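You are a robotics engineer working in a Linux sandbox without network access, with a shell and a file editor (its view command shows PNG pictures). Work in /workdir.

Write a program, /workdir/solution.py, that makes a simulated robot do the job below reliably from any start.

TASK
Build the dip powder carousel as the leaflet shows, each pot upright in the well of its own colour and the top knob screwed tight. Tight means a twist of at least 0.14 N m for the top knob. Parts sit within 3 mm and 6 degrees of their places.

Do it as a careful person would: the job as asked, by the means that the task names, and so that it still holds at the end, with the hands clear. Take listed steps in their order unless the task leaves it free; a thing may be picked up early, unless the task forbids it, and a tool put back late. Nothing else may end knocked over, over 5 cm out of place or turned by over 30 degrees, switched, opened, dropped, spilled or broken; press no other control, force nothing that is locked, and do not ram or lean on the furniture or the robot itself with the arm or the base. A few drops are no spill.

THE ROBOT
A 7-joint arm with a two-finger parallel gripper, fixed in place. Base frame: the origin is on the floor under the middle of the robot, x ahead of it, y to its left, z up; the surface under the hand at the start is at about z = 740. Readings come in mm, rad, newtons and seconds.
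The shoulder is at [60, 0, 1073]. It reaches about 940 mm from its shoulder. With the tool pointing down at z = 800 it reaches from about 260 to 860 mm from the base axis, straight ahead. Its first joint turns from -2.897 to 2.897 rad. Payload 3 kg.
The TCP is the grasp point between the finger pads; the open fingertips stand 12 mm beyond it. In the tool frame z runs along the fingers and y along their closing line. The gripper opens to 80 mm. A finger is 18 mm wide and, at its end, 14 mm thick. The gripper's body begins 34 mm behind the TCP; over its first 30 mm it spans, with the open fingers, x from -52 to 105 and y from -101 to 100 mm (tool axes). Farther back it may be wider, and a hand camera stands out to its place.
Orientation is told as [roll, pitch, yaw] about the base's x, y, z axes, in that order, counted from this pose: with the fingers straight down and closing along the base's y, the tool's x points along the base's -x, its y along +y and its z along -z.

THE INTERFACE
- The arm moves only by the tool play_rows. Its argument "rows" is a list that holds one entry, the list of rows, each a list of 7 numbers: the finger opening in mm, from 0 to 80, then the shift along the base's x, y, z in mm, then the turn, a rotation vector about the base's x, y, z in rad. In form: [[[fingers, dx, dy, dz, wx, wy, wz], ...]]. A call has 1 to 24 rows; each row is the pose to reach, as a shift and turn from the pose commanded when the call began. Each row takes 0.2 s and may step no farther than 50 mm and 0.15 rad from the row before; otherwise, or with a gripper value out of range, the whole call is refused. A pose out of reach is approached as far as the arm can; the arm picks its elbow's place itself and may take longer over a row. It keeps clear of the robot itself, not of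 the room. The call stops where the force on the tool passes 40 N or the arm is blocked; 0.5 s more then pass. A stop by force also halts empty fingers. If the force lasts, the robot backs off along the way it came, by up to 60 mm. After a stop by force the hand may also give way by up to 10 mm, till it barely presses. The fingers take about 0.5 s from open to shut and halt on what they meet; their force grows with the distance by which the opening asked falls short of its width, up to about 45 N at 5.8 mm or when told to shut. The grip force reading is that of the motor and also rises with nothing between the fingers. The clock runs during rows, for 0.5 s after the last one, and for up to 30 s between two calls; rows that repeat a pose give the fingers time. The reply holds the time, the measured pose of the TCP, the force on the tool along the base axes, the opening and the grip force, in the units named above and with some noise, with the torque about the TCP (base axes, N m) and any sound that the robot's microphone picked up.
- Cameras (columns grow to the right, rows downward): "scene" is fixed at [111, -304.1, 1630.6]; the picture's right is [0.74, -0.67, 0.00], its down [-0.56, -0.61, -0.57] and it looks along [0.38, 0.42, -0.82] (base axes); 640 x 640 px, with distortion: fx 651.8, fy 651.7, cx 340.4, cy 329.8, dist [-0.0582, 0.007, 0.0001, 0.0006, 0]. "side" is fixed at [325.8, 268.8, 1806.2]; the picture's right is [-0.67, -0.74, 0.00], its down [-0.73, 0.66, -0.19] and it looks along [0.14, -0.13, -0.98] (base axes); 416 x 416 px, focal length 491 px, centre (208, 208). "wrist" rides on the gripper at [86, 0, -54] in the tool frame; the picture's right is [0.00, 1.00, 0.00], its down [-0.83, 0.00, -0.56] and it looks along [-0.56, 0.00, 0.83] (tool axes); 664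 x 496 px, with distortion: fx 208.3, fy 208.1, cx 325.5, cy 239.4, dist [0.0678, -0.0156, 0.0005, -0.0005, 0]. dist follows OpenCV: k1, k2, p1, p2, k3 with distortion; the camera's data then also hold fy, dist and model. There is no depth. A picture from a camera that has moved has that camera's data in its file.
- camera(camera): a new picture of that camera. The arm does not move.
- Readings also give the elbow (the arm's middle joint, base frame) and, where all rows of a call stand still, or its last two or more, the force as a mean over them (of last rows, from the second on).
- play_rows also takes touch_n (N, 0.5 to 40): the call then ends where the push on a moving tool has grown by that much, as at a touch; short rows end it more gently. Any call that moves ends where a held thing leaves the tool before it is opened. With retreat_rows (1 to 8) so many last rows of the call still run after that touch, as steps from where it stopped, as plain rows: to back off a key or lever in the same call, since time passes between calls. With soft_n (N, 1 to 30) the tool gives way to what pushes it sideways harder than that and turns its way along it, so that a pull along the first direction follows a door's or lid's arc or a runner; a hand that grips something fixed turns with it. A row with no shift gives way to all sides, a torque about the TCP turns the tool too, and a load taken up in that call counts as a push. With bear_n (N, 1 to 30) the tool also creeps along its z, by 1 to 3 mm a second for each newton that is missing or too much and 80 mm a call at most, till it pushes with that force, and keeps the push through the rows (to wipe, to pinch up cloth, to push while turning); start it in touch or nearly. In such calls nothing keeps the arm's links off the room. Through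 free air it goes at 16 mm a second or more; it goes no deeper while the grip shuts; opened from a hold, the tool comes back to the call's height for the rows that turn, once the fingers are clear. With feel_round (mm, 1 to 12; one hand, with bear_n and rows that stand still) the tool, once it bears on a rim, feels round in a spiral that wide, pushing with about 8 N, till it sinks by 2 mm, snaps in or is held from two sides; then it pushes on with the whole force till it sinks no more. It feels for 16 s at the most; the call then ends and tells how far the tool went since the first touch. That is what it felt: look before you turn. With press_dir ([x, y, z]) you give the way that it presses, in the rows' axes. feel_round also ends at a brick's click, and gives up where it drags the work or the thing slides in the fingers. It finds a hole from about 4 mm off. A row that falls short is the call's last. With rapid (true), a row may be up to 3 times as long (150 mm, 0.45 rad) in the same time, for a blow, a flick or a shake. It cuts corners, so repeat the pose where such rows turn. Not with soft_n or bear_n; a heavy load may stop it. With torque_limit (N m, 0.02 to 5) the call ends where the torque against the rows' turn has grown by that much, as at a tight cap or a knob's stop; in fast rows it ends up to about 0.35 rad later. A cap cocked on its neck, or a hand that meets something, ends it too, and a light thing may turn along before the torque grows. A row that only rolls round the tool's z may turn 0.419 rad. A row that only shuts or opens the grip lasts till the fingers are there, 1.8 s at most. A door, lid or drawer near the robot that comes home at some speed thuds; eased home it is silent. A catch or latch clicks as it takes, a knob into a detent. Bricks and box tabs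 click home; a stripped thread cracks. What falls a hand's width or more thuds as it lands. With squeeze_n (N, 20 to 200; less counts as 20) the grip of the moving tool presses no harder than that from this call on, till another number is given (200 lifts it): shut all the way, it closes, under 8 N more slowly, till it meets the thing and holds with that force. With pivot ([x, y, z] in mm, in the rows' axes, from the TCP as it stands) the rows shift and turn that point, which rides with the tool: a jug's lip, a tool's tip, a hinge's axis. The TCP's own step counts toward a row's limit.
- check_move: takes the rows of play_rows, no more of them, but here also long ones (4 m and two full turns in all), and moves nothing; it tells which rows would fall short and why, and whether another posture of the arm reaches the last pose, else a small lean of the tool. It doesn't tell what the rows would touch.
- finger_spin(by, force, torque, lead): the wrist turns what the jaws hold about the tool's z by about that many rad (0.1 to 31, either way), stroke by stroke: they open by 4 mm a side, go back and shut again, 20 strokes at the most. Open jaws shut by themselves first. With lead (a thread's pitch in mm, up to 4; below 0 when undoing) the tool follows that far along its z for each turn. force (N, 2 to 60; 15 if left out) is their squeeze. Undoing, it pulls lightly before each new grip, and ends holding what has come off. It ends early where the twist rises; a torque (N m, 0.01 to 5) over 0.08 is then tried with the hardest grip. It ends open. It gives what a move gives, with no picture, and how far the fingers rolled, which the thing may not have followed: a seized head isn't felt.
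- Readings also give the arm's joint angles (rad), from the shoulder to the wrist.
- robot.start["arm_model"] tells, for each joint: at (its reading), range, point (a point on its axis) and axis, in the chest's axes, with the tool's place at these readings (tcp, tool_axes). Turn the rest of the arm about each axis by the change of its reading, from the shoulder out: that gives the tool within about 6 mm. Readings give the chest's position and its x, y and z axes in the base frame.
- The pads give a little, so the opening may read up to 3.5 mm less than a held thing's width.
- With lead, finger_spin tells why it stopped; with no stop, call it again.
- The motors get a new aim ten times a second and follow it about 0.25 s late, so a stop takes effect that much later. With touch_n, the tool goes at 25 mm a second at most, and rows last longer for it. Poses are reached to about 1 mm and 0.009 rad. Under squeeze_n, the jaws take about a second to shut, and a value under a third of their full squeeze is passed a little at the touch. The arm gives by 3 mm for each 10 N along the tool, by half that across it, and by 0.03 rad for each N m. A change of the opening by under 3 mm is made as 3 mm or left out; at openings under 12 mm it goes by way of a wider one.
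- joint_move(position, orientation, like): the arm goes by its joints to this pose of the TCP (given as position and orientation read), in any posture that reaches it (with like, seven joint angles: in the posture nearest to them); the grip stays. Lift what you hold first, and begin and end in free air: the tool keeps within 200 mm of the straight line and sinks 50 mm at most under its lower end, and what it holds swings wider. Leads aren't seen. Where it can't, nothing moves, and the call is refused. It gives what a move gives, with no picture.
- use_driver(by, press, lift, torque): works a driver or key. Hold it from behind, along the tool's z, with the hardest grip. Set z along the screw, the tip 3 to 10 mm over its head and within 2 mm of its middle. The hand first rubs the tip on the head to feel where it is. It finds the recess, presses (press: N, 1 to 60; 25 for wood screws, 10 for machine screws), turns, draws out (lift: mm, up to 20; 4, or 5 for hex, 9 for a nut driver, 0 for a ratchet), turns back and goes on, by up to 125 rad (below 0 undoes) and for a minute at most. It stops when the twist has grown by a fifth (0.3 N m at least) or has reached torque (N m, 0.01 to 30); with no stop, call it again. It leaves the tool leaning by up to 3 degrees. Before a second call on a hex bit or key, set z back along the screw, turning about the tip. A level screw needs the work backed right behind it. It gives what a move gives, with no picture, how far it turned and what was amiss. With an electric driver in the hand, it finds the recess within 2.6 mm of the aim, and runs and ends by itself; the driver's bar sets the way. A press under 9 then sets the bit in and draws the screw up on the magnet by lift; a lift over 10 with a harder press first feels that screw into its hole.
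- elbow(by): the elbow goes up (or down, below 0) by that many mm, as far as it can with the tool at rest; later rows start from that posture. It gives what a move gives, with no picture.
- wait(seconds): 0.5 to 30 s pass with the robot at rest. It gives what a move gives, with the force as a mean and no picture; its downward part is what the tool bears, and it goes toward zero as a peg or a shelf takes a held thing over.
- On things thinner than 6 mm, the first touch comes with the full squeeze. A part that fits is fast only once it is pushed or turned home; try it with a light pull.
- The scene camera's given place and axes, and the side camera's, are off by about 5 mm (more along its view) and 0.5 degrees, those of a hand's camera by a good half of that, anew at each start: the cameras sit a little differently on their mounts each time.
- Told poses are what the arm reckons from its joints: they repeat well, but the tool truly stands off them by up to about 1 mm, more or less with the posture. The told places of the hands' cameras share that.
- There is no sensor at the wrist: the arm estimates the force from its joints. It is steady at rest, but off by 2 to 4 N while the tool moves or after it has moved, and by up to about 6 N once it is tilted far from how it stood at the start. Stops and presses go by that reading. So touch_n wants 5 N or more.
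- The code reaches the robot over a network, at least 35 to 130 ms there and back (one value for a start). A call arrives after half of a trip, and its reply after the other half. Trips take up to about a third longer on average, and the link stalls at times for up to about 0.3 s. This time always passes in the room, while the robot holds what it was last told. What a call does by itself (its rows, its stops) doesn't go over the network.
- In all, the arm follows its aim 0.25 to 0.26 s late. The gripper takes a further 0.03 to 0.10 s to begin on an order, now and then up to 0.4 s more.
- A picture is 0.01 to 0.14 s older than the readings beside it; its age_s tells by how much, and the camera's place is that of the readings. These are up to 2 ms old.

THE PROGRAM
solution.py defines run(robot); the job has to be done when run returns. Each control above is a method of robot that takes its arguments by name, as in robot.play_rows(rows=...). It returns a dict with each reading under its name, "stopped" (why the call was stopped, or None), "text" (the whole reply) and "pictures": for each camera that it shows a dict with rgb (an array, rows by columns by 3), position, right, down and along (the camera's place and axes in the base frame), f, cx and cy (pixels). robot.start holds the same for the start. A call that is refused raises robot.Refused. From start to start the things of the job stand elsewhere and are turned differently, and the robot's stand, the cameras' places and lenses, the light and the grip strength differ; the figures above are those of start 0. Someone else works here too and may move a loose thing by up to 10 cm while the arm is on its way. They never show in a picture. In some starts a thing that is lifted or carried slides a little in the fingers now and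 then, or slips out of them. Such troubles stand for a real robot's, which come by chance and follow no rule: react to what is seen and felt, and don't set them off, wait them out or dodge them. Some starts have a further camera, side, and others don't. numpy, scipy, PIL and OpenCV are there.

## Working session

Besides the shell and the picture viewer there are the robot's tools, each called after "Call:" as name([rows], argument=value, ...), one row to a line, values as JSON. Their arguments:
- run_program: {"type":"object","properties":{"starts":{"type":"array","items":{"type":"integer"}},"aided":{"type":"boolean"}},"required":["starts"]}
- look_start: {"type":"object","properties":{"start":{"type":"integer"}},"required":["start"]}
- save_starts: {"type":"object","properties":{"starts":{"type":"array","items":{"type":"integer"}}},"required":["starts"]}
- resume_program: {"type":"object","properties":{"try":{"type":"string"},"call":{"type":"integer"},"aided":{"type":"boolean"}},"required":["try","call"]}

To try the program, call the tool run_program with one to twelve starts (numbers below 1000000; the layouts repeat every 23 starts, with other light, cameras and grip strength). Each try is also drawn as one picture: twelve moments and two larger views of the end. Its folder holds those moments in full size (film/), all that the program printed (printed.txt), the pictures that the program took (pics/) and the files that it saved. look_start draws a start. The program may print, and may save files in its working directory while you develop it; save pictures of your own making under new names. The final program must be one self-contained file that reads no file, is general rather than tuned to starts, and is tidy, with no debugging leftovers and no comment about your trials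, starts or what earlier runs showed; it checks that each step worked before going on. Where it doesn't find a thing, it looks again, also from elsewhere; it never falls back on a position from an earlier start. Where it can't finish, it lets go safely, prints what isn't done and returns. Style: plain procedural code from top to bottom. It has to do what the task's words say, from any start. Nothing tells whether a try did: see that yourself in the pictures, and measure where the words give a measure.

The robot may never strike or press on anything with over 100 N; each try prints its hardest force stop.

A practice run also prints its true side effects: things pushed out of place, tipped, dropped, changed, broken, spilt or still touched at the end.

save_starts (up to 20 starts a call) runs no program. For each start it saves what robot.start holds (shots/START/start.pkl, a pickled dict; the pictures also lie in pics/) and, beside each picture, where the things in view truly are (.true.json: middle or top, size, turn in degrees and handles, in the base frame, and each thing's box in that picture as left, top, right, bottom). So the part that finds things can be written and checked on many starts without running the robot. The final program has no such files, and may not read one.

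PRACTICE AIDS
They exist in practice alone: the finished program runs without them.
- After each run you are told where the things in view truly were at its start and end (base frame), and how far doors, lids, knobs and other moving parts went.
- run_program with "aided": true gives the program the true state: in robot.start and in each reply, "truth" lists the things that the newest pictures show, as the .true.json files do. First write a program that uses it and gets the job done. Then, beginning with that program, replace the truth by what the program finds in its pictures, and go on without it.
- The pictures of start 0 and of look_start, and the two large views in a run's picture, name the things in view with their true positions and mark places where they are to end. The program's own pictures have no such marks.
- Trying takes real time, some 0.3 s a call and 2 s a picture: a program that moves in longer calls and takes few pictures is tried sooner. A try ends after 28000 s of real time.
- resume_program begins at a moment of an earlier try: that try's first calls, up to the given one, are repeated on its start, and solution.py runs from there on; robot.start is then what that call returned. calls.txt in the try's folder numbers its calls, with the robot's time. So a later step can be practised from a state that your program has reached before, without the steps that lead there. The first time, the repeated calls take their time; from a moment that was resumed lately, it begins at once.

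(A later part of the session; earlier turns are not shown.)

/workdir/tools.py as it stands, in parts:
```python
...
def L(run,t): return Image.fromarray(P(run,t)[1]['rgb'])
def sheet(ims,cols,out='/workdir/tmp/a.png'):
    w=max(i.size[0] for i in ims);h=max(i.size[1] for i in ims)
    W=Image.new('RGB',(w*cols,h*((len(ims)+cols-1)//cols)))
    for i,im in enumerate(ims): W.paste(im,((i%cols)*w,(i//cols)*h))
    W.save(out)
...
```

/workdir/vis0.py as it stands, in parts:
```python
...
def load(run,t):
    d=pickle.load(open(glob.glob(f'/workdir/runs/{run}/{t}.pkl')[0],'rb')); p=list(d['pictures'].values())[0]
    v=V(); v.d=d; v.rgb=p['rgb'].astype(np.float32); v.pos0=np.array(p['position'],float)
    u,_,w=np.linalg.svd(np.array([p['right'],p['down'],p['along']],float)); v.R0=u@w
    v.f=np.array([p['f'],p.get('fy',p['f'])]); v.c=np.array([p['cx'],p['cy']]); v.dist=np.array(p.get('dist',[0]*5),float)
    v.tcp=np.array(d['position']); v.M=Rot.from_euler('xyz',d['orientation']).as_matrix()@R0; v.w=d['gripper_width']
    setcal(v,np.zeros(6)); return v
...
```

```bash
cd /workdir && ls && cat lib1.py && cat tools.py && cat vis0.py
```

```text
lib0.py
lib1.py
pics
runs
shots
solution.py
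src
start0
t1.py
tmp
tools.py
vis0.py
import numpy as np, pickle
from types import SimpleNamespace
from scipy.spatial.transform import Rotation as Rot
UP=np.array([0,0,1.]); DOWN_TOOL=np.diag([-1.,1.,-1.]); SHOULDER=np.array([60.,0,1073])
arm=SimpleNamespace()
def unit(a): return np.array([np.cos(a),np.sin(a),0.])
def wrap(a): return (a+np.pi)%(2*np.pi)-np.pi
def bearing(p): return np.arctan2(p[1]-SHOULDER[1],p[0]-SHOULDER[0])
def radius(p): return np.hypot(p[1]-SHOULDER[1],p[0]-SHOULDER[0])
def hand(heading,lean=0.): return Rot.from_euler('xyz',[0,-lean,heading])
def note(r):
    arm.reply=r; arm.pos=np.array(r['position'],float); arm.rot=Rot.from_euler('xyz',r['orientation']); return r
def split(pos,rot):
    x,y,z,w=rot.as_quat(); h=2*np.arctan2(z,w)
    return np.r_[bearing(pos),radius(pos),pos[2],wrap(h-bearing(pos)-.8)+.8,(hand(-h)*rot).as_rotvec()[:2]]
def join(s): return np.r_[(SHOULDER+s[1]*unit(s[0]))[:2],s[2]],hand(s[0]+s[3])*Rot.from_rotvec([s[4],s[5],0])
def play(poses,**o):
    while poses:
        part,poses=poses[:20],poses[20:]
        rows=[[float(arm.jaws),*map(float,p-arm.aim),*map(float,(r*arm.aim_rot.inv()).as_rotvec())] for p,r in part]
        r=note(arm.robot.play_rows(rows=[rows],**o)); arm.aim,arm.aim_rot=part[-1]
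        if r['stopped'] or 'out of reach' in r['text']:
            print('STOP',r['text']); arm.aim,arm.aim_rot=arm.pos,arm.rot; return False
    return True
def travel(pos,rot,jaws=None):
    if jaws is not None: arm.jaws=jaws
    a,b=split(arm.aim,arm.aim_rot),split(np.array(pos,float),rot); d=b-a
    n=int(max(np.linalg.norm([d[0]*max(a[1],b[1]),d[1],d[2]])/45,(abs(d[0]+d[3])+np.linalg.norm(d[4:]))/.135))+1
    return play([join(a+d*min(k,n)/n) for k in range(1,n+3)])
def snap(tag,cam='wrist'):
    r=arm.robot.camera(camera=cam); pickle.dump({**arm.reply,**r},open(f'{tag}.pkl','wb')); return r
def init(robot):
    arm.robot=robot; note(robot.start); arm.aim,arm.aim_rot=arm.pos,arm.rot; arm.jaws=80
def eye(cam,heading,lean):
    r=hand(heading,lean); return np.array(cam,float)-r.as_matrix()@DOWN_TOOL@[86,0,-54],r
from PIL import Image
import pickle,glob,numpy as np
def P(run,t):
    d=pickle.load(open(glob.glob(f'/workdir/runs/{run}*/{t}.pkl')[0],'rb')); return d,list(d['pictures'].values())[0]
def L(run,t): return Image.fromarray(P(run,t)[1]['rgb'])
def sheet(ims,cols,out='/workdir/tmp/a.png'):
    w=max(i.size[0] for i in ims);h=max(i.size[1] for i in ims)
    W=Image.new('RGB',(w*cols,h*((len(ims)+cols-1)//cols)))
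    for i,im in enumerate(ims): W.paste(im,((i%cols)*w,(i//cols)*h))
    W.save(out)
import cv2
class Cam:
    def __init__(s,p):
        s.pos=np.array(p['position'],float); s.R=np.array([p['right'],p['down'],p['along']],float)
        u,_,v=np.linalg.svd(s.R); s.R=u@v
        s.K=np.array([[p['f'],0,p['cx']],[0,p.get('fy',p['f']),p['cy']],[0,0,1.]]); s.d=np.array(p.get('dist',[0]*5),float); s.rgb=p['rgb']
    def proj(s,X):
        X=np.asarray(X,float); c=(X-s.pos)@s.R.T; x=c[...,0]/c[...,2]; y=c[...,1]/c[...,2]; r2=x*x+y*y
        k1,k2,p1,p2,k3=s.d; g=1+k1*r2+k2*r2*r2+k3*r2**3
        xd=x*g+2*p1*x*y+p2*(r2+2*x*x); yd=y*g+p1*(r2+2*y*y)+2*p2*x*y
        return np.stack([s.K[0,0]*xd+s.K[0,2],s.K[1,1]*yd+s.K[1,2]],-1)
    def ray(s,uv):
        uv=np.asarray(uv,float).reshape(-1,1,2)
        n=cv2.undistortPointsIter(uv,s.K,s.d,None,None,(3,50,1e-9)).reshape(-1,2)
        d=np.c_[n,np.ones(len(n))]@s.R; return d/np.linalg.norm(d,axis=1)[:,None]
    def onz(s,uv,z):
        d=s.ray(uv); return s.pos+d*((z-s.pos[2])/d[:,2])[:,None]
    def plane(s,o,ex,ey,w,h,res):
        a=(np.arange(int(w/res))+.5)*res-w/2; b=(np.arange(int(h/res))+.5)*res-h/2
        X=np.array(o,float)+a[None,:,None]*np.array(ex,float)+b[:,None,None]*np.array(ey,float)
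        uv=s.proj(X).astype(np.float32)
        return cv2.remap(s.rgb,uv[...,0],uv[...,1],cv2.INTER_CUBIC)
def tri(cs,uvs):
    A=np.zeros((3,3));b=np.zeros(3)
    for c,uv in zip(cs,uvs):
        d=c.ray(uv)[0]; M=np.eye(3)-np.outer(d,d); A+=M; b+=M@c.pos
    return np.linalg.solve(A,b)
def C(run,t): return Cam(P(run,t)[1])
import numpy as np, cv2, pickle, glob
from scipy.spatial.transform import Rotation as Rot
from scipy.optimize import least_squares
from scipy.ndimage import gaussian_filter1d
R0=np.diag([-1.,1.,-1.]); UP=np.array([0,0,1.])
class V: pass
def load(run,t):
    d=pickle.load(open(glob.glob(f'/workdir/runs/{run}/{t}.pkl')[0],'rb')); p=list(d['pictures'].values())[0]
    v=V(); v.d=d; v.rgb=p['rgb'].astype(np.float32); v.pos0=np.array(p['position'],float)
    u,_,w=np.linalg.svd(np.array([p['right'],p['down'],p['along']],float)); v.R0=u@w
    v.f=np.array([p['f'],p.get('fy',p['f'])]); v.c=np.array([p['cx'],p['cy']]); v.dist=np.array(p.get('dist',[0]*5),float)
    v.tcp=np.array(d['position']); v.M=Rot.from_euler('xyz',d['orientation']).as_matrix()@R0; v.w=d['gripper_width']
    setcal(v,np.zeros(6)); return v
def truth(run):
    d=pickle.load(open(glob.glob(f'/workdir/runs/{run}/sv0.pkl')[0],'rb'))
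    import json; s=int(run.split('start')[1])%23; T={}
    for f in glob.glob(f'/workdir/shots/{s}/pics/*.true.json'):
        for t in json.load(open(f))['things']: T[t['name']]=t
    return T
def setcal(v,k):
    v.pos=v.pos0+k[:3]@v.R0; v.R=Rot.from_rotvec(k[3:6]/200).as_matrix()@v.R0
    v.k=k
def proj(v,X):
    c=(np.asarray(X,float)-v.pos)@v.R.T; z=np.maximum(c[...,2],1); x=c[...,0]/z; y=c[...,1]/z; r2=np.minimum(x*x+y*y,4.5)
    k1,k2,p1,p2,k3=v.dist
    if len(v.k)>6: k1=k1+v.k[9]/1000
    g=1+k1*r2+k2*r2*r2+k3*r2**3
    uv=np.stack([x*g+2*p1*x*y+p2*(r2+2*x*x),y*g+p1*(r2+2*y*y)+2*p2*x*y],-1)
    if len(v.k)>6: return uv*(v.f+v.k[6])+v.c+v.k[7:9]
    return uv*v.f+v.c
def samp(v,uv):
    sh=uv.shape[:-1]; m=uv.reshape(-1,sh[-1],2).astype(np.float32)
    return cv2.remap(v.rgb,m,None,cv2.INTER_CUBIC,borderMode=cv2.BORDER_REPLICATE).reshape(*sh,3)
def clear(v,X):
    uv=proj(v,X); ok=(uv[...,0]>4)&(uv[...,0]<659)&(uv[...,1]>4)&(uv[...,1]<400)
    t=(X-v.tcp)@v.M; c=(v.pos-v.tcp)@v.M
    s=(10-c[0])/np.minimum(t[...,0]-c[0],-1e-6); h=c+(t-c)*s[...,None]
    return ok&~((h[...,2]<16)&(np.abs(h[...,1])>v.w/2-8)&(s<1))
def circ(c,r,n=48,axis=UP):
    a=np.arange(n)*2*np.pi/n; e1=np.cross([0,1.,0],axis); e1/=np.linalg.norm(e1); e2=np.cross(axis,e1)
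    o=np.cos(a)[:,None]*e1+np.sin(a)[:,None]*e2
    return c+r*o,np.cross(axis,o)
def edges(v,X,T,reach):
    uv=proj(v,X); t=proj(v,X+.1*T)-uv; t/=np.linalg.norm(t,axis=1)[:,None]+1e-12; n=np.c_[t[:,1],-t[:,0]]
    s=np.arange(-reach-1,reach+1.01,.25)
    P=sum(samp(v,uv[:,None]+n[:,None]*s[None,:,None]+t[:,None]*k) for k in (-1,0,1))/3
    g=np.linalg.norm(gaussian_filter1d(P,2,axis=1,order=1),axis=2)*4
    i=4+np.argmax((g*np.exp(-.5*(s/reach/1.2)**2))[:,4:-4],1); k=np.arange(len(X))
    for _ in range(3): i=np.clip(i+(g[k,i+1]>g[k,i])-(g[k,i-1]>g[k,i]).astype(int),2,len(s)-3)
    a,b,c=g[k,i-1],g[k,i],g[k,i+1]; off=s[i]+.25*np.clip((a-c)/(2*(a-2*b+c)-1e-9),-1,1)
    return uv+n*off[:,None],n,b*(b>=a)*(b>=c)
def fit(views,model,x0,reaches,sig=None,thr=5):
    x=np.array(x0,float); sig=np.full(len(x),1e3) if sig is None else np.array(sig,float)
    for reach in reaches:
        M=[]
        for v in views:
            X,T,ok=model(x,v); q,n,g=edges(v,X,T,reach); ok=ok&clear(v,X)&(g>thr); M.append((q[ok],n[ok],ok))
        def res(x):
            return np.concatenate([((proj(v,model(x,v)[0][ok])-q)*n).sum(1) for v,(q,n,ok) in zip(views,M)]+[(x-x0)/sig*.3])
        r=least_squares(res,x,loss='cauchy',f_scale=max(.3,reach/6),max_nfev=12); x=r.x
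    return x,r.fun[:-len(x)],[m[2].sum() for m in M]
def ortho(v,c,z,size,res):
    a=(np.arange(int(size/res))+.5)*res-size/2
    X=np.stack([c[0]-a[:,None]+0*a,c[1]-a[None,:]+0*a[:,None],np.full((len(a),len(a)),z)],-1)
    return samp(v,proj(v,X)).clip(0,255).astype(np.uint8)
```

```bash
cd /workdir && cat solution.py | tail -90; ls runs; ls runs/010_start23; for d in runs/010_*; do echo $d; grep -c . $d/printed.txt; grep -i stop $d/printed.txt | head -3; done
```

```text
import numpy as np, pickle
from types import SimpleNamespace
from scipy.spatial.transform import Rotation as Rot
UP=np.array([0,0,1.]); DOWN_TOOL=np.diag([-1.,1.,-1.]); SHOULDER=np.array([60.,0,1073])
arm=SimpleNamespace()
def unit(a): return np.array([np.cos(a),np.sin(a),0.])
def wrap(a): return (a+np.pi)%(2*np.pi)-np.pi
def bearing(p): return np.arctan2(p[1]-SHOULDER[1],p[0]-SHOULDER[0])
def radius(p): return np.hypot(p[1]-SHOULDER[1],p[0]-SHOULDER[0])
def hand(heading,lean=0.): return Rot.from_euler('xyz',[0,-lean,heading])
def note(r):
    arm.reply=r; arm.pos=np.array(r['position'],float); arm.rot=Rot.from_euler('xyz',r['orientation']); return r
def split(pos,rot):
    x,y,z,w=rot.as_quat(); h=2*np.arctan2(z,w)
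    return np.r_[bearing(pos),radius(pos),pos[2],wrap(h-bearing(pos)-.8)+.8,(hand(-h)*rot).as_rotvec()[:2]]
def join(s): return np.r_[(SHOULDER+s[1]*unit(s[0]))[:2],s[2]],hand(s[0]+s[3])*Rot.from_rotvec([s[4],s[5],0])
def play(poses,**o):
    while poses:
        part,poses=poses[:20],poses[20:]
        rows=[[float(arm.jaws),*map(float,p-arm.aim),*map(float,(r*arm.aim_rot.inv()).as_rotvec())] for p,r in part]
        r=note(arm.robot.play_rows(rows=[rows],**o)); arm.aim,arm.aim_rot=part[-1]
        if r['stopped'] or 'out of reach' in r['text']:
            print('STOP',r['text']); arm.aim,arm.aim_rot=arm.pos,arm.rot; return False
    return True
def travel(pos,rot,jaws=None):
    if jaws is not None: arm.jaws=jaws
    a,b=split(arm.aim,arm.aim_rot),split(np.array(pos,float),rot); d=b-a
    n=int(max(np.linalg.norm([d[0]*max(a[1],b[1]),d[1],d[2]])/45,(abs(d[0]+d[3])+np.linalg.norm(d[4:]))/.135))+1
    return play([join(a+d*min(k,n)/n) for k in range(1,n+3)])
def snap(tag,cam='wrist'):
    r=arm.robot.camera(camera=cam); pickle.dump({**arm.reply,**r},open(f'{tag}.pkl','wb')); return r
def init(robot):
    arm.robot=robot; note(robot.start); arm.aim,arm.aim_rot=arm.pos,arm.rot; arm.jaws=80
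def eye(cam,heading,lean):
    r=hand(heading,lean); return np.array(cam,float)-r.as_matrix()@DOWN_TOOL@[86,0,-54],r
def run(robot):
    init(robot); T={t['name']:t for t in robot.start['truth']}
    def look(tag):
        r=snap(tag); T.update({t['name']:t for t in r['truth']})
    c=robot.start['pictures']['scene']; a0=bearing(c['position']+c['along']*(740-c['position'][2])/c['along'][2])
    for i,(a,r,z) in enumerate([(-.55,540,1090),(0,560,1090),(.5,580,1090),(.3,700,1090)]):
        travel(*eye([*(SHOULDER+r*unit(a0+a))[:2],z],a0+a,-.33)); look(f'sv{i}')
    pots=[n for n in T if 'pot' in n]; pots.sort(key=lambda n:-(T[n]['tilt']+20*('white' in n)+3*('grey' in n)+2*('black' in n)+('beige' in n)))
    for n in ['spacer sleeve','top knob']+pots[:4]+['teal turntable','white turntable']:
        if n not in T: print('no',n); continue
        for i in range(3):
            p=np.array([*T[n]['centre'][:2],T[n]['foot_top_z'][1]]); a=bearing(p); far=max(0,radius(p)-690)
            if i==0: pose=eye(p+[0,0,190]-far*unit(a),a,-.25+far/800)
            elif i==1: pose=(p+[0,0,110],hand(a+.9*(far<60),far/330))
            else: pose=(p+[0,0,35],hand(a+.9*(far<60),max(far/330,.2*('pot' in n))))
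            if i==1: travel(pose[0]*[1,1,0]+[0,0,905],pose[1])
            travel(*pose); look(f"{n.split()[0 if 'pot' in n else 1]}{n[0]*('turn' in n)}_{i}")
        travel(arm.aim*[1,1,0]+[0,0,905],arm.aim_rot)
    print(arm.reply['joint angles']); print(robot.check_move(rows=[[[80,100,0,0,0,0,0]]])); print(robot.check_move(rows=[[[80,700,0,0,0,0,0]]])['text'])
002_start0
003_start0
004_start0
005_start1
006_start0
006_start1
006_start11
006_start2
006_start4
006_start5
006_start6
006_start9
007_start4
008_start4
009_start4
010_start23
010_start24
010_start25
010_start26
010_start29
010_start31
010_start32
010_start33
black_0.pkl
black_1.pkl
black_2.pkl
blue_0.pkl
blue_1.pkl
blue_2.pkl
calls.txt
film
film.png
grey_0.pkl
grey_1.pkl
grey_2.pkl
pics
printed.txt
sleeve_0.pkl
sleeve_1.pkl
sleeve_2.pkl
solution.py
sv0.pkl
sv1.pkl
sv2.pkl
sv3.pkl
turntablet_0.pkl
turntablet_1.pkl
turntablet_2.pkl
turntablew_0.pkl
turntablew_1.pkl
turntablew_2.pkl
white_0.pkl
white_1.pkl
white_2.pkl
runs/010_start23
17
STOP clock: 9.8
{'stopped': None, 'text': 'every row is in reach', 'every row is in reach': '', 'truth': [{'name': 'carousel foot', 'centre': [535.0, 54.0, 802.0], 'size': [140.0, 140.0, 124.0], 'yaw': -79.0, 'tilt': 0, 'foot_top_z': [740.0, 864.0]}, {'name': 'red powder pot', 'centre': [464.0, 275.0, 763.0], 'size': [40.0, 40.0, 34.0], 'yaw': -90.0, 'tilt': 0, 'foot_top_z': [746.0, 780.0]}, {'name': 'orange powder pot', 'centre': [340.0, 211.0, 763.0], 'size': [40.0, 40.0, 34.0], 'yaw': -90.0, 'tilt': 0, 'foot_top_z': [746.0, 780.0]}, {'name': 'yellow powder pot', 'centre': [526.0, 339.0, 763.0], 'size': [40.0, 40.0, 34.0], 'yaw': -90.0, 'tilt': 0, 'foot_top_z': [746.0, 780.0]}, {'name': 'green powder pot', 'centre': [326.0, 430.0, 757.0], 'size': [40.0, 40.0, 34.0], 'yaw': -1.0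, 'tilt': 0, 'foot_top_z': [740.0, 774.0]}, {'name': 'blue powder pot', 'centre': [532.0, 171.0, 762.0], 'size': [40.0, 40.0, 34.0], 'yaw': -1.0, 'tilt': 18, 'foot_top_z': [739.0, 784.0]}, {'name': 'purple powder pot', 'centre': [402.0, 275.0, 763.0], 'size': [40.0, 40.0, 34.0], 'yaw': -90.0, 'tilt': 0, 'foot_top_z': [746.0, 780.0]}, {'name': 'white turntable', 'centre': [398.0, -166.0, 756.0], 'size': [164.0, 164.0, 32.0], 'yaw': -85.0, 'tilt': 0, 'foot_top_z': [740.0, 772.0]}, {'name': 'white powder pot', 'centre': [402.0, 211.0, 763.0], 'size': [40.0, 40.0, 34.0], 'yaw': -90.0, 'tilt': 0, 'foot_top_z': [746.0, 780.0]}, {'name': 'pink powder pot', 'centre': [526.0, 275.0, 763.0], 'size': [40.0, 40.0, 34.0], 'yaw': -90.0, 'tilt': 0, 'foot_top_z': [746.0, 780.0]}, {'name': 'beige powder pot', 'centre': [340.0, 275.0, 763.0], 'size': [40.0, 40.0, 34.0], 'yaw': -90.0, 'tilt': 0, 'foot_top_z': [746.0, 780.0]}, {'name': 'brown powder pot', 'centre': [464.0, 211.0, 763.0], 'size': [40.0, 40.0, 34.0], 'yaw': -90.0, 'tilt': 0, 'foot_top_z': [746.0, 780.0]}, {'name': 'grey powder pot', 'centre': [518.0, 408.0, 757.0], 'size': [40.0, 40.0, 34.0], 'yaw': -92.0, 'tilt': 0, 'foot_top_z': [740.0, 774.0]}, {'name': 'black powder pot', 'centre': [426.0, 387.0, 760.0], 'size': [40.0, 40.0, 34.0], 'yaw': 148.0, 'tilt': 12, 'foot_top_z': [738.0, 783.0]}, {'name': 'teal turntable', 'centre': [585.0, -155.0, 756.0], 'size': [164.0, 164.0, 32.0], 'yaw': -90.0, 'tilt': 0, 'foot_top_z': [740.0, 772.0]}, {'name': 'spacer sleeve', 'centre': [648.0, 229.0, 754.0], 'size': [22.0, 22.0, 28.0], 'yaw': 51.0, 'tilt': 0, 'foot_top_z': [740.0, 768.0]}], 'pictures': {}}
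runs/010_start24
17
STOP clock: 9.3
{'stopped': None, 'text': 'every row is in reach', 'every row is in reach': '', 'truth': [{'name': 'carousel foot', 'centre': [560.0, 465.0, 802.0], 'size': [140.0, 140.0, 124.0], 'yaw': -123.0, 'tilt': 0, 'foot_top_z': [740.0, 864.0]}, {'name': 'red powder pot', 'centre': [293.0, 576.0, 763.0], 'size': [40.0, 40.0, 34.0], 'yaw': 113.0, 'tilt': 0, 'foot_top_z': [746.0, 780.0]}, {'name': 'orange powder pot', 'centre': [268.0, 425.0, 763.0], 'size': [40.0, 40.0, 34.0], 'yaw': -45.0, 'tilt': 0, 'foot_top_z': [746.0, 780.0]}, {'name': 'yellow powder pot', 'centre': [148.0, 627.0, 757.0], 'size': [40.0, 40.0, 34.0], 'yaw': -146.0, 'tilt': 0, 'foot_top_z': [740.0, 774.0]}, {'name': 'green powder pot', 'centre': [177.0, 515.0, 763.0], 'size': [40.0, 40.0, 34.0], 'yaw': -45.0, 'tilt': 0, 'foot_top_z': [746.0, 780.0]}, {'name': 'blue powder pot', 'centre': [434.0, 547.0, 763.0], 'size': [40.0, 40.0, 34.0], 'yaw': 122.0, 'tilt': 0, 'foot_top_z': [746.0, 780.0]}, {'name': 'purple powder pot', 'centre': [267.0, 514.0, 763.0], 'size': [40.0, 40.0, 34.0], 'yaw': -45.0, 'tilt': 0, 'foot_top_z': [746.0, 780.0]}, {'name': 'white turntable', 'centre': [531.0, 235.0, 756.0], 'size': [164.0, 164.0, 32.0], 'yaw': -46.0, 'tilt': 0, 'foot_top_z': [740.0, 772.0]}, {'name': 'white powder pot', 'centre': [347.0, 438.0, 761.0], 'size': [40.0, 40.0, 34.0], 'yaw': -159.0, 'tilt': 13, 'foot_top_z': [738.0, 783.0]}, {'name': 'pink powder pot', 'centre': [354.0, 602.0, 763.0], 'size': [40.0, 40.0, 34.0], 'yaw': -45.0, 'tilt': 0, 'foot_top_z': [746.0, 780.0]}, {'name': 'beige powder pot', 'centre': [223.0, 470.0, 763.0], 'size': [40.0, 40.0, 34.0], 'yaw': -45.0, 'tilt': 0, 'foot_top_z': [746.0, 780.0]}, {'name': 'brown powder pot', 'centre': [339.0, 529.0, 763.0], 'size':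 [40.0, 40.0, 34.0], 'yaw': -81.0, 'tilt': 0, 'foot_top_z': [746.0, 780.0]}, {'name': 'grey powder pot', 'centre': [205.0, 700.0, 757.0], 'size': [40.0, 40.0, 34.0], 'yaw': 33.0, 'tilt': 0, 'foot_top_z': [740.0, 774.0]}, {'name': 'black powder pot', 'centre': [243.0, 615.0, 763.0], 'size': [40.0, 40.0, 34.0], 'yaw': 51.0, 'tilt': 0, 'foot_top_z': [746.0, 780.0]}, {'name': 'teal turntable', 'centre': [702.0, 322.0, 756.0], 'size': [164.0, 164.0, 32.0], 'yaw': -45.0, 'tilt': 0, 'foot_top_z': [740.0, 772.0]}, {'name': 'spacer sleeve', 'centre': [333.0, 706.0, 760.0], 'size': [22.0, 22.0, 28.0], 'yaw': -139.0, 'tilt': 0, 'foot_top_z': [746.0, 774.0]}], 'pictures': {}}
runs/010_start25
30
STOP clock: 9.5
STOP clock: 62.6
{'stopped': None, 'text': 'every row is in reach', 'every row is in reach': '', 'truth': [{'name': 'carousel foot', 'centre': [490.0, 515.0, 802.0], 'size': [140.0, 140.0, 124.0], 'yaw': 19.0, 'tilt': 0, 'foot_top_z': [740.0, 864.0]}, {'name': 'red powder pot', 'centre': [275.0, 593.0, 763.0], 'size': [40.0, 40.0, 34.0], 'yaw': -45.0, 'tilt': 0, 'foot_top_z': [746.0, 780.0]}, {'name': 'orange powder pot', 'centre': [233.0, 460.0, 763.0], 'size': [40.0, 40.0, 34.0], 'yaw': -45.0, 'tilt': 0, 'foot_top_z': [746.0, 780.0]}, {'name': 'yellow powder pot', 'centre': [59.0, 619.0, 757.0], 'size': [40.0, 40.0, 34.0], 'yaw': -7.0, 'tilt': 0, 'foot_top_z': [740.0, 774.0]}, {'name': 'green powder pot', 'centre': [179.0, 598.0, 763.0], 'size': [40.0, 40.0, 34.0], 'yaw': 124.0, 'tilt': 0, 'foot_top_z': [746.0, 780.0]}, {'name': 'blue powder pot', 'centre': [364.0, 592.0, 763.0], 'size': [40.0, 40.0, 34.0], 'yaw': -45.0, 'tilt': 0, 'foot_top_z': [746.0, 780.0]}, {'name': 'purple powder pot', 'centre': [231.0, 549.0, 763.0], 'size': [40.0, 40.0, 34.0], 'yaw': -45.0, 'tilt':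 0, 'foot_top_z': [746.0, 780.0]}, {'name': 'white turntable', 'centre': [547.0, 219.0, 756.0], 'size': [164.0, 164.0, 32.0], 'yaw': -42.0, 'tilt': 0, 'foot_top_z': [740.0, 772.0]}, {'name': 'white powder pot', 'centre': [276.0, 504.0, 763.0], 'size': [40.0, 40.0, 34.0], 'yaw': -45.0, 'tilt': 0, 'foot_top_z': [746.0, 780.0]}, {'name': 'pink powder pot', 'centre': [319.0, 637.0, 763.0], 'size': [40.0, 40.0, 34.0], 'yaw': -45.0, 'tilt': 0, 'foot_top_z': [746.0, 780.0]}, {'name': 'beige powder pot', 'centre': [187.0, 506.0, 763.0], 'size': [40.0, 40.0, 34.0], 'yaw': -45.0, 'tilt': 0, 'foot_top_z': [746.0, 780.0]}, {'name': 'brown powder pot', 'centre': [320.0, 548.0, 763.0], 'size': [40.0, 40.0, 34.0], 'yaw': -45.0, 'tilt': 0, 'foot_top_z': [746.0, 780.0]}, {'name': 'grey powder pot', 'centre': [241.0, 716.0, 761.0], 'size': [40.0, 40.0, 34.0], 'yaw': 58.0, 'tilt': 12, 'foot_top_z': [739.0, 782.0]}, {'name': 'black powder pot', 'centre': [230.0, 639.0, 763.0], 'size': [40.0, 40.0, 34.0], 'yaw': -45.0, 'tilt': 0, 'foot_top_z': [746.0, 780.0]}, {'name': 'teal turntable', 'centre': [670.0, 365.0, 756.0], 'size': [164.0, 164.0, 32.0], 'yaw': -49.0, 'tilt': 0, 'foot_top_z': [740.0, 772.0]}, {'name': 'spacer sleeve', 'centre': [461.0, 696.0, 754.0], 'size': [22.0, 22.0, 28.0], 'yaw': 146.0, 'tilt': 0, 'foot_top_z': [740.0, 768.0]}], 'pictures': {}}
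runs/010_start26
30
STOP clock: 10.7
STOP clock: 64.0
{'stopped': None, 'text': 'every row is in reach', 'every row is in reach': '', 'truth': [{'name': 'carousel foot', 'centre': [531.0, 397.0, 802.0], 'size': [140.0, 140.0, 124.0], 'yaw': 141.0, 'tilt': 0, 'foot_top_z': [740.0, 864.0]}, {'name': 'red powder pot', 'centre': [310.0, 487.0, 763.0], 'size': [40.0, 40.0, 34.0], 'yaw': -45.0, 'tilt': 0, 'foot_top_z': [746.0, 780.0]}, {'name': 'orange powder pot', 'centre': [268.0, 354.0, 763.0], 'size': [40.0, 40.0, 34.0], 'yaw': -45.0, 'tilt': 0, 'foot_top_z': [746.0, 780.0]}, {'name': 'yellow powder pot', 'centre': [320.0, 629.0, 763.0], 'size': [40.0, 40.0, 34.0], 'yaw': -118.0, 'tilt': 0, 'foot_top_z': [746.0, 780.0]}, {'name': 'green powder pot', 'centre': [179.0, 469.0, 763.0], 'size': [40.0, 40.0, 34.0], 'yaw': -15.0, 'tilt': 0, 'foot_top_z': [746.0, 780.0]}, {'name': 'blue powder pot', 'centre': [400.0, 486.0, 763.0], 'size': [40.0, 40.0, 34.0], 'yaw': -45.0, 'tilt': 0, 'foot_top_z': [746.0, 780.0]}, {'name': 'purple powder pot', 'centre': [267.0, 443.0, 763.0], 'size': [40.0, 40.0, 34.0], 'yaw': -45.0, 'tilt': 0, 'foot_top_z': [746.0, 780.0]}, {'name': 'white turntable', 'centre': [552.0, 147.0, 756.0], 'size': [164.0, 164.0, 32.0], 'yaw': -43.0, 'tilt': 0, 'foot_top_z': [740.0, 772.0]}, {'name': 'white powder pot', 'centre': [352.0, 381.0, 762.0], 'size': [40.0, 40.0, 34.0], 'yaw': -162.0, 'tilt': 17, 'foot_top_z': [737.0, 786.0]}, {'name': 'pink powder pot', 'centre': [346.0, 543.0, 763.0], 'size': [40.0, 40.0, 34.0], 'yaw': 53.0, 'tilt': 0, 'foot_top_z': [746.0, 780.0]}, {'name': 'beige powder pot', 'centre': [223.0, 400.0, 763.0], 'size': [40.0, 40.0, 34.0], 'yaw': -45.0, 'tilt': 0, 'foot_top_z': [746.0, 780.0]}, {'name': 'brown powder pot', 'centre': [441.0, 521.0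, 763.0], 'size': [40.0, 40.0, 34.0], 'yaw': -134.0, 'tilt': 0, 'foot_top_z': [746.0, 780.0]}, {'name': 'grey powder pot', 'centre': [104.0, 518.0, 757.0], 'size': [40.0, 40.0, 34.0], 'yaw': -162.0, 'tilt': 0, 'foot_top_z': [740.0, 774.0]}, {'name': 'black powder pot', 'centre': [265.0, 532.0, 763.0], 'size': [40.0, 40.0, 34.0], 'yaw': -45.0, 'tilt': 0, 'foot_top_z': [746.0, 780.0]}, {'name': 'teal turntable', 'centre': [723.0, 247.0, 756.0], 'size': [164.0, 164.0, 32.0], 'yaw': -41.0, 'tilt': 0, 'foot_top_z': [740.0, 772.0]}, {'name': 'spacer sleeve', 'centre': [420.0, 696.0, 754.0], 'size': [22.0, 22.0, 28.0], 'yaw': 7.0, 'tilt': 0, 'foot_top_z': [740.0, 768.0]}], 'pictures': {}}
runs/010_start29
30
STOP clock: 9.5
STOP clock: 57.4
{'stopped': None, 'text': 'every row is in reach', 'every row is in reach': '', 'truth': [{'name': 'carousel foot', 'centre': [380.0, 522.0, 802.0], 'size': [140.0, 140.0, 124.0], 'yaw': -60.0, 'tilt': 0, 'foot_top_z': [740.0, 864.0]}, {'name': 'red powder pot', 'centre': [204.0, 664.0, 763.0], 'size': [40.0, 40.0, 34.0], 'yaw': -45.0, 'tilt': 0, 'foot_top_z': [746.0, 780.0]}, {'name': 'orange powder pot', 'centre': [193.0, 494.0, 760.0], 'size': [40.0, 40.0, 34.0], 'yaw': -21.0, 'tilt': 12, 'foot_top_z': [738.0, 782.0]}, {'name': 'yellow powder pot', 'centre': [16.0, 713.0, 757.0], 'size': [40.0, 40.0, 34.0], 'yaw': -120.0, 'tilt': 0, 'foot_top_z': [740.0, 774.0]}, {'name': 'green powder pot', 'centre': [176.0, 839.0, 757.0], 'size': [40.0, 40.0, 34.0], 'yaw': -149.0, 'tilt': 0, 'foot_top_z': [740.0, 774.0]}, {'name': 'blue powder pot', 'centre': [293.0, 663.0, 763.0], 'size': [40.0, 40.0, 34.0], 'yaw': -45.0, 'tilt': 0, 'foot_top_z': [746.0, 780.0]}, {'name': 'purple powder pot', 'centre': [161.0, 620.0, 763.0], 'size': [40.0, 40.0, 34.0],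 'yaw': -45.0, 'tilt': 0, 'foot_top_z': [746.0, 780.0]}, {'name': 'white turntable', 'centre': [439.0, 319.0, 756.0], 'size': [164.0, 164.0, 32.0], 'yaw': -45.0, 'tilt': 0, 'foot_top_z': [740.0, 772.0]}, {'name': 'white powder pot', 'centre': [206.0, 575.0, 763.0], 'size': [40.0, 40.0, 34.0], 'yaw': -45.0, 'tilt': 0, 'foot_top_z': [746.0, 780.0]}, {'name': 'pink powder pot', 'centre': [248.0, 708.0, 763.0], 'size': [40.0, 40.0, 34.0], 'yaw': -45.0, 'tilt': 0, 'foot_top_z': [746.0, 780.0]}, {'name': 'beige powder pot', 'centre': [117.0, 576.0, 763.0], 'size': [40.0, 40.0, 34.0], 'yaw': -45.0, 'tilt': 0, 'foot_top_z': [746.0, 780.0]}, {'name': 'brown powder pot', 'centre': [250.0, 619.0, 763.0], 'size': [40.0, 40.0, 34.0], 'yaw': -45.0, 'tilt': 0, 'foot_top_z': [746.0, 780.0]}, {'name': 'grey powder pot', 'centre': [107.0, 637.0, 763.0], 'size': [40.0, 40.0, 34.0], 'yaw': -45.0, 'tilt': 0, 'foot_top_z': [746.0, 780.0]}, {'name': 'black powder pot', 'centre': [145.0, 755.0, 761.0], 'size': [40.0, 40.0, 34.0], 'yaw': 4.0, 'tilt': 16, 'foot_top_z': [737.0, 785.0]}, {'name': 'teal turntable', 'centre': [596.0, 428.0, 756.0], 'size': [164.0, 164.0, 32.0], 'yaw': -51.0, 'tilt': 0, 'foot_top_z': [740.0, 772.0]}, {'name': 'spacer sleeve', 'centre': [226.0, 756.0, 760.0], 'size': [22.0, 22.0, 28.0], 'yaw': -135.0, 'tilt': 0, 'foot_top_z': [746.0, 774.0]}], 'pictures': {}}
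runs/010_start31
43
STOP clock: 9.5
STOP clock: 29.2
STOP clock: 59.2
runs/010_start32
43
STOP clock: 11.1
STOP clock: 41.6
STOP clock: 63.9
runs/010_start33
30
STOP clock: 9.1
STOP clock: 10.5
{'stopped': None, 'text': 'every row is in reach', 'every row is in reach': '', 'truth': [{'name': 'carousel foot', 'centre': [555.0, 59.0, 802.0], 'size': [140.0, 140.0, 124.0], 'yaw': -117.0, 'tilt': 0, 'foot_top_z': [740.0, 864.0]}, {'name': 'red powder pot', 'centre': [514.0, 275.0, 763.0], 'size': [40.0, 40.0, 34.0], 'yaw': -90.0, 'tilt': 0, 'foot_top_z': [746.0, 780.0]}, {'name': 'orange powder pot', 'centre': [390.0, 211.0, 763.0], 'size': [40.0, 40.0, 34.0], 'yaw': -90.0, 'tilt': 0, 'foot_top_z': [746.0, 780.0]}, {'name': 'yellow powder pot', 'centre': [622.0, 420.0, 757.0], 'size': [40.0, 40.0, 34.0], 'yaw': -156.0, 'tilt': 0, 'foot_top_z': [740.0, 774.0]}, {'name': 'green powder pot', 'centre': [409.0, 371.0, 763.0], 'size': [40.0, 40.0, 34.0], 'yaw': 64.0, 'tilt': 0, 'foot_top_z': [746.0, 780.0]}, {'name': 'blue powder pot', 'centre': [576.0, 211.0, 763.0], 'size': [40.0, 40.0, 34.0], 'yaw': -90.0, 'tilt': 0, 'foot_top_z': [746.0, 780.0]}, {'name': 'purple powder pot', 'centre': [452.0, 275.0, 763.0], 'size': [40.0, 40.0, 34.0], 'yaw': -90.0, 'tilt': 0, 'foot_top_z': [746.0, 780.0]}, {'name': 'white turntable', 'centre': [440.0, -135.0, 756.0], 'size': [164.0, 164.0, 32.0], 'yaw': -90.0, 'tilt': 0, 'foot_top_z': [740.0, 772.0]}, {'name': 'white powder pot', 'centre': [452.0, 211.0, 763.0], 'size': [40.0, 40.0, 34.0], 'yaw': -90.0, 'tilt': 0, 'foot_top_z': [746.0, 780.0]}, {'name': 'pink powder pot', 'centre': [576.0, 275.0, 763.0], 'size': [40.0, 40.0, 34.0], 'yaw': -90.0, 'tilt': 0, 'foot_top_z': [746.0, 780.0]}, {'name': 'beige powder pot', 'centre': [390.0, 275.0, 763.0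], 'size': [40.0, 40.0, 34.0], 'yaw': -90.0, 'tilt': 0, 'foot_top_z': [746.0, 780.0]}, {'name': 'brown powder pot', 'centre': [514.0, 211.0, 763.0], 'size': [40.0, 40.0, 34.0], 'yaw': -90.0, 'tilt': 0, 'foot_top_z': [746.0, 780.0]}, {'name': 'grey powder pot', 'centre': [404.0, 448.0, 757.0], 'size': [40.0, 40.0, 34.0], 'yaw': -2.0, 'tilt': 0, 'foot_top_z': [740.0, 774.0]}, {'name': 'black powder pot', 'centre': [514.0, 339.0, 763.0], 'size': [40.0, 40.0, 34.0], 'yaw': -90.0, 'tilt': 0, 'foot_top_z': [746.0, 780.0]}, {'name': 'teal turntable', 'centre': [635.0, -139.0, 756.0], 'size': [164.0, 164.0, 32.0], 'yaw': -87.0, 'tilt': 0, 'foot_top_z': [740.0, 772.0]}, {'name': 'spacer sleeve', 'centre': [700.0, 261.0, 754.0], 'size': [22.0, 22.0, 28.0], 'yaw': 170.0, 'tilt': 0, 'foot_top_z': [740.0, 768.0]}], 'pictures': {}}
```

```bash
cd /workdir && ls src pics | head; grep -A13 STOP runs/010_start25/printed.txt | cut -c1-260 | head -30; python -c "
from tools import *
sheet([L('010_start24','sv%d'%i) for i in range(4)],2)
"
```

```text
pics:

src:
STOP clock: 9.5
position: [228.1, 697.1, 1011.0]
orientation: [0.002, 0.33, 1.337]
contact_force: [1.1, -0.3, -0.1]
wrist_torque: [0.09, 0.06, -0.14]
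gripper_width: 80.0
grip_force: 0.0
joint angles: [1.283, 1.096, 0.183, 0.457, -0.152, 1.923, 0.03]
elbow: [135.9, 309.1, 1145.0]
out of reach, approached as far as the arm can: row 4 (row 4: the arm is stretched; short by 36.0 mm and 0.035 rad)
joints allow a turn about the tool's z of: [2.094, -3.665]
chest position: [-0.0, -0.0, 1072.8]
chest axes: [[1.0, 0.0, 0.0], [0.0, 1.0, 0.0], [0.0, 0.0, 1.0]]
no top knob
STOP clock: 62.6
position: [709.1, 393.5, 890.1]
orientation: [-0.002, 0.22, 0.548]
contact_force: [2.0, -0.2, 0.3]
wrist_torque: [0.24, 0.23, -0.33]
gripper_width: 80.0
grip_force: 0.2
joint angles: [0.555, 1.274, -0.037, 0.445, 0.03, 1.642, -0.009]
elbow: [339.0, 170.1, 1086.9]
out of reach, approached as far as the arm can: row 16 (row 16: the arm is stretched; short by 5.0 mm and 0.017 rad)
joints allow a turn about the tool's z of: [2.094, -3.665]
chest position: [-0.0, -0.0, 1072.8]
chest axes: [[1.0, -0.0001, 0.0], [0.0001, 1.0, 0.0], [0.0, 0.0, 1.0]]
[0.367, 0.208, 0.054, 2.274, -0.017, 0.663, -0.89]
```

View /workdir/tmp/a.png

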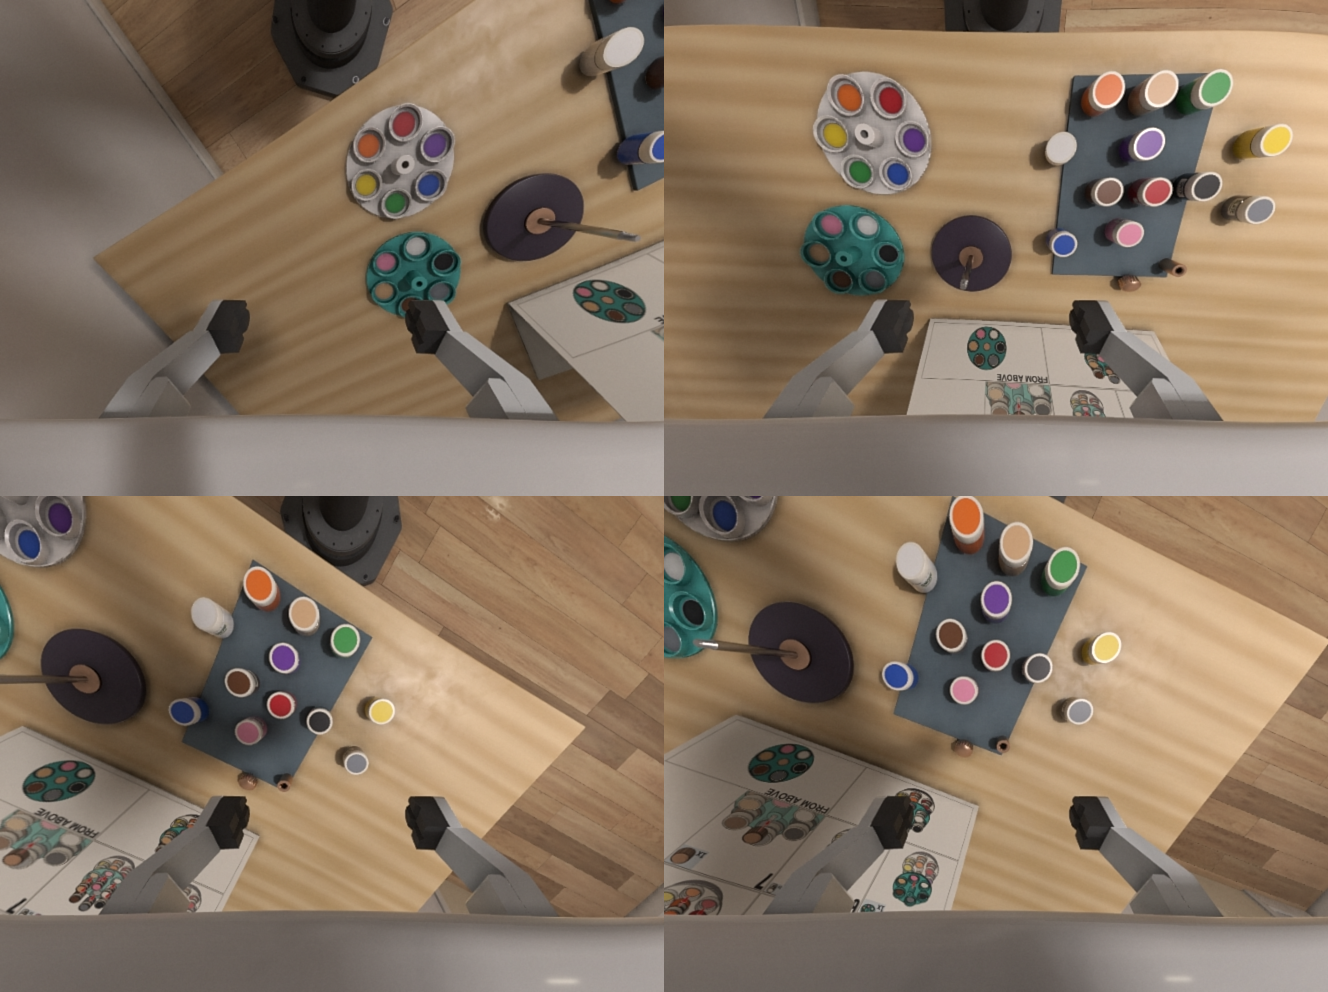

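```bash
cd /workdir && python -c "
import pickle,glob
for d in sorted(glob.glob('runs/0*')):
    s=set()
    for f in glob.glob(d+'/*.pkl'):
        try:
            for t in pickle.load(open(f,'rb')).get('truth',[]):
                if 'knob' in t['name']: s.add(str((t['centre'],t['size'],t['tilt'])))
        except Exception as e: pass
    print(d,s)
from tools import *
sheet([L('010_start24',t) for t in ['sleeve_0','sleeve_1','sleeve_2','white_0','white_1','white_2']],3)
"; ls runs/010_start24/*.json runs/010_start24/pics | head -5
```

```text
runs/002_start0 set()
runs/003_start0 set()
runs/004_start0 set()
runs/005_start1 set()
runs/006_start0 set()
runs/006_start1 set()
runs/006_start11 set()
runs/006_start2 set()
runs/006_start4 set()
runs/006_start5 set()
runs/006_start6 set()
runs/006_start9 set()
runs/007_start4 set()
runs/008_start4 set()
runs/009_start4 set()
runs/010_start23 set()
runs/010_start24 set()
runs/010_start25 set()
runs/010_start26 set()
runs/010_start29 set()
runs/010_start31 set()
runs/010_start32 set()
runs/010_start33 set()
runs/010_start24/pics:
000_scene.json
000_scene.png
000_side.json
000_side.pngls: cannot access 'runs/010_start24/*.json': No such file or directory
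```

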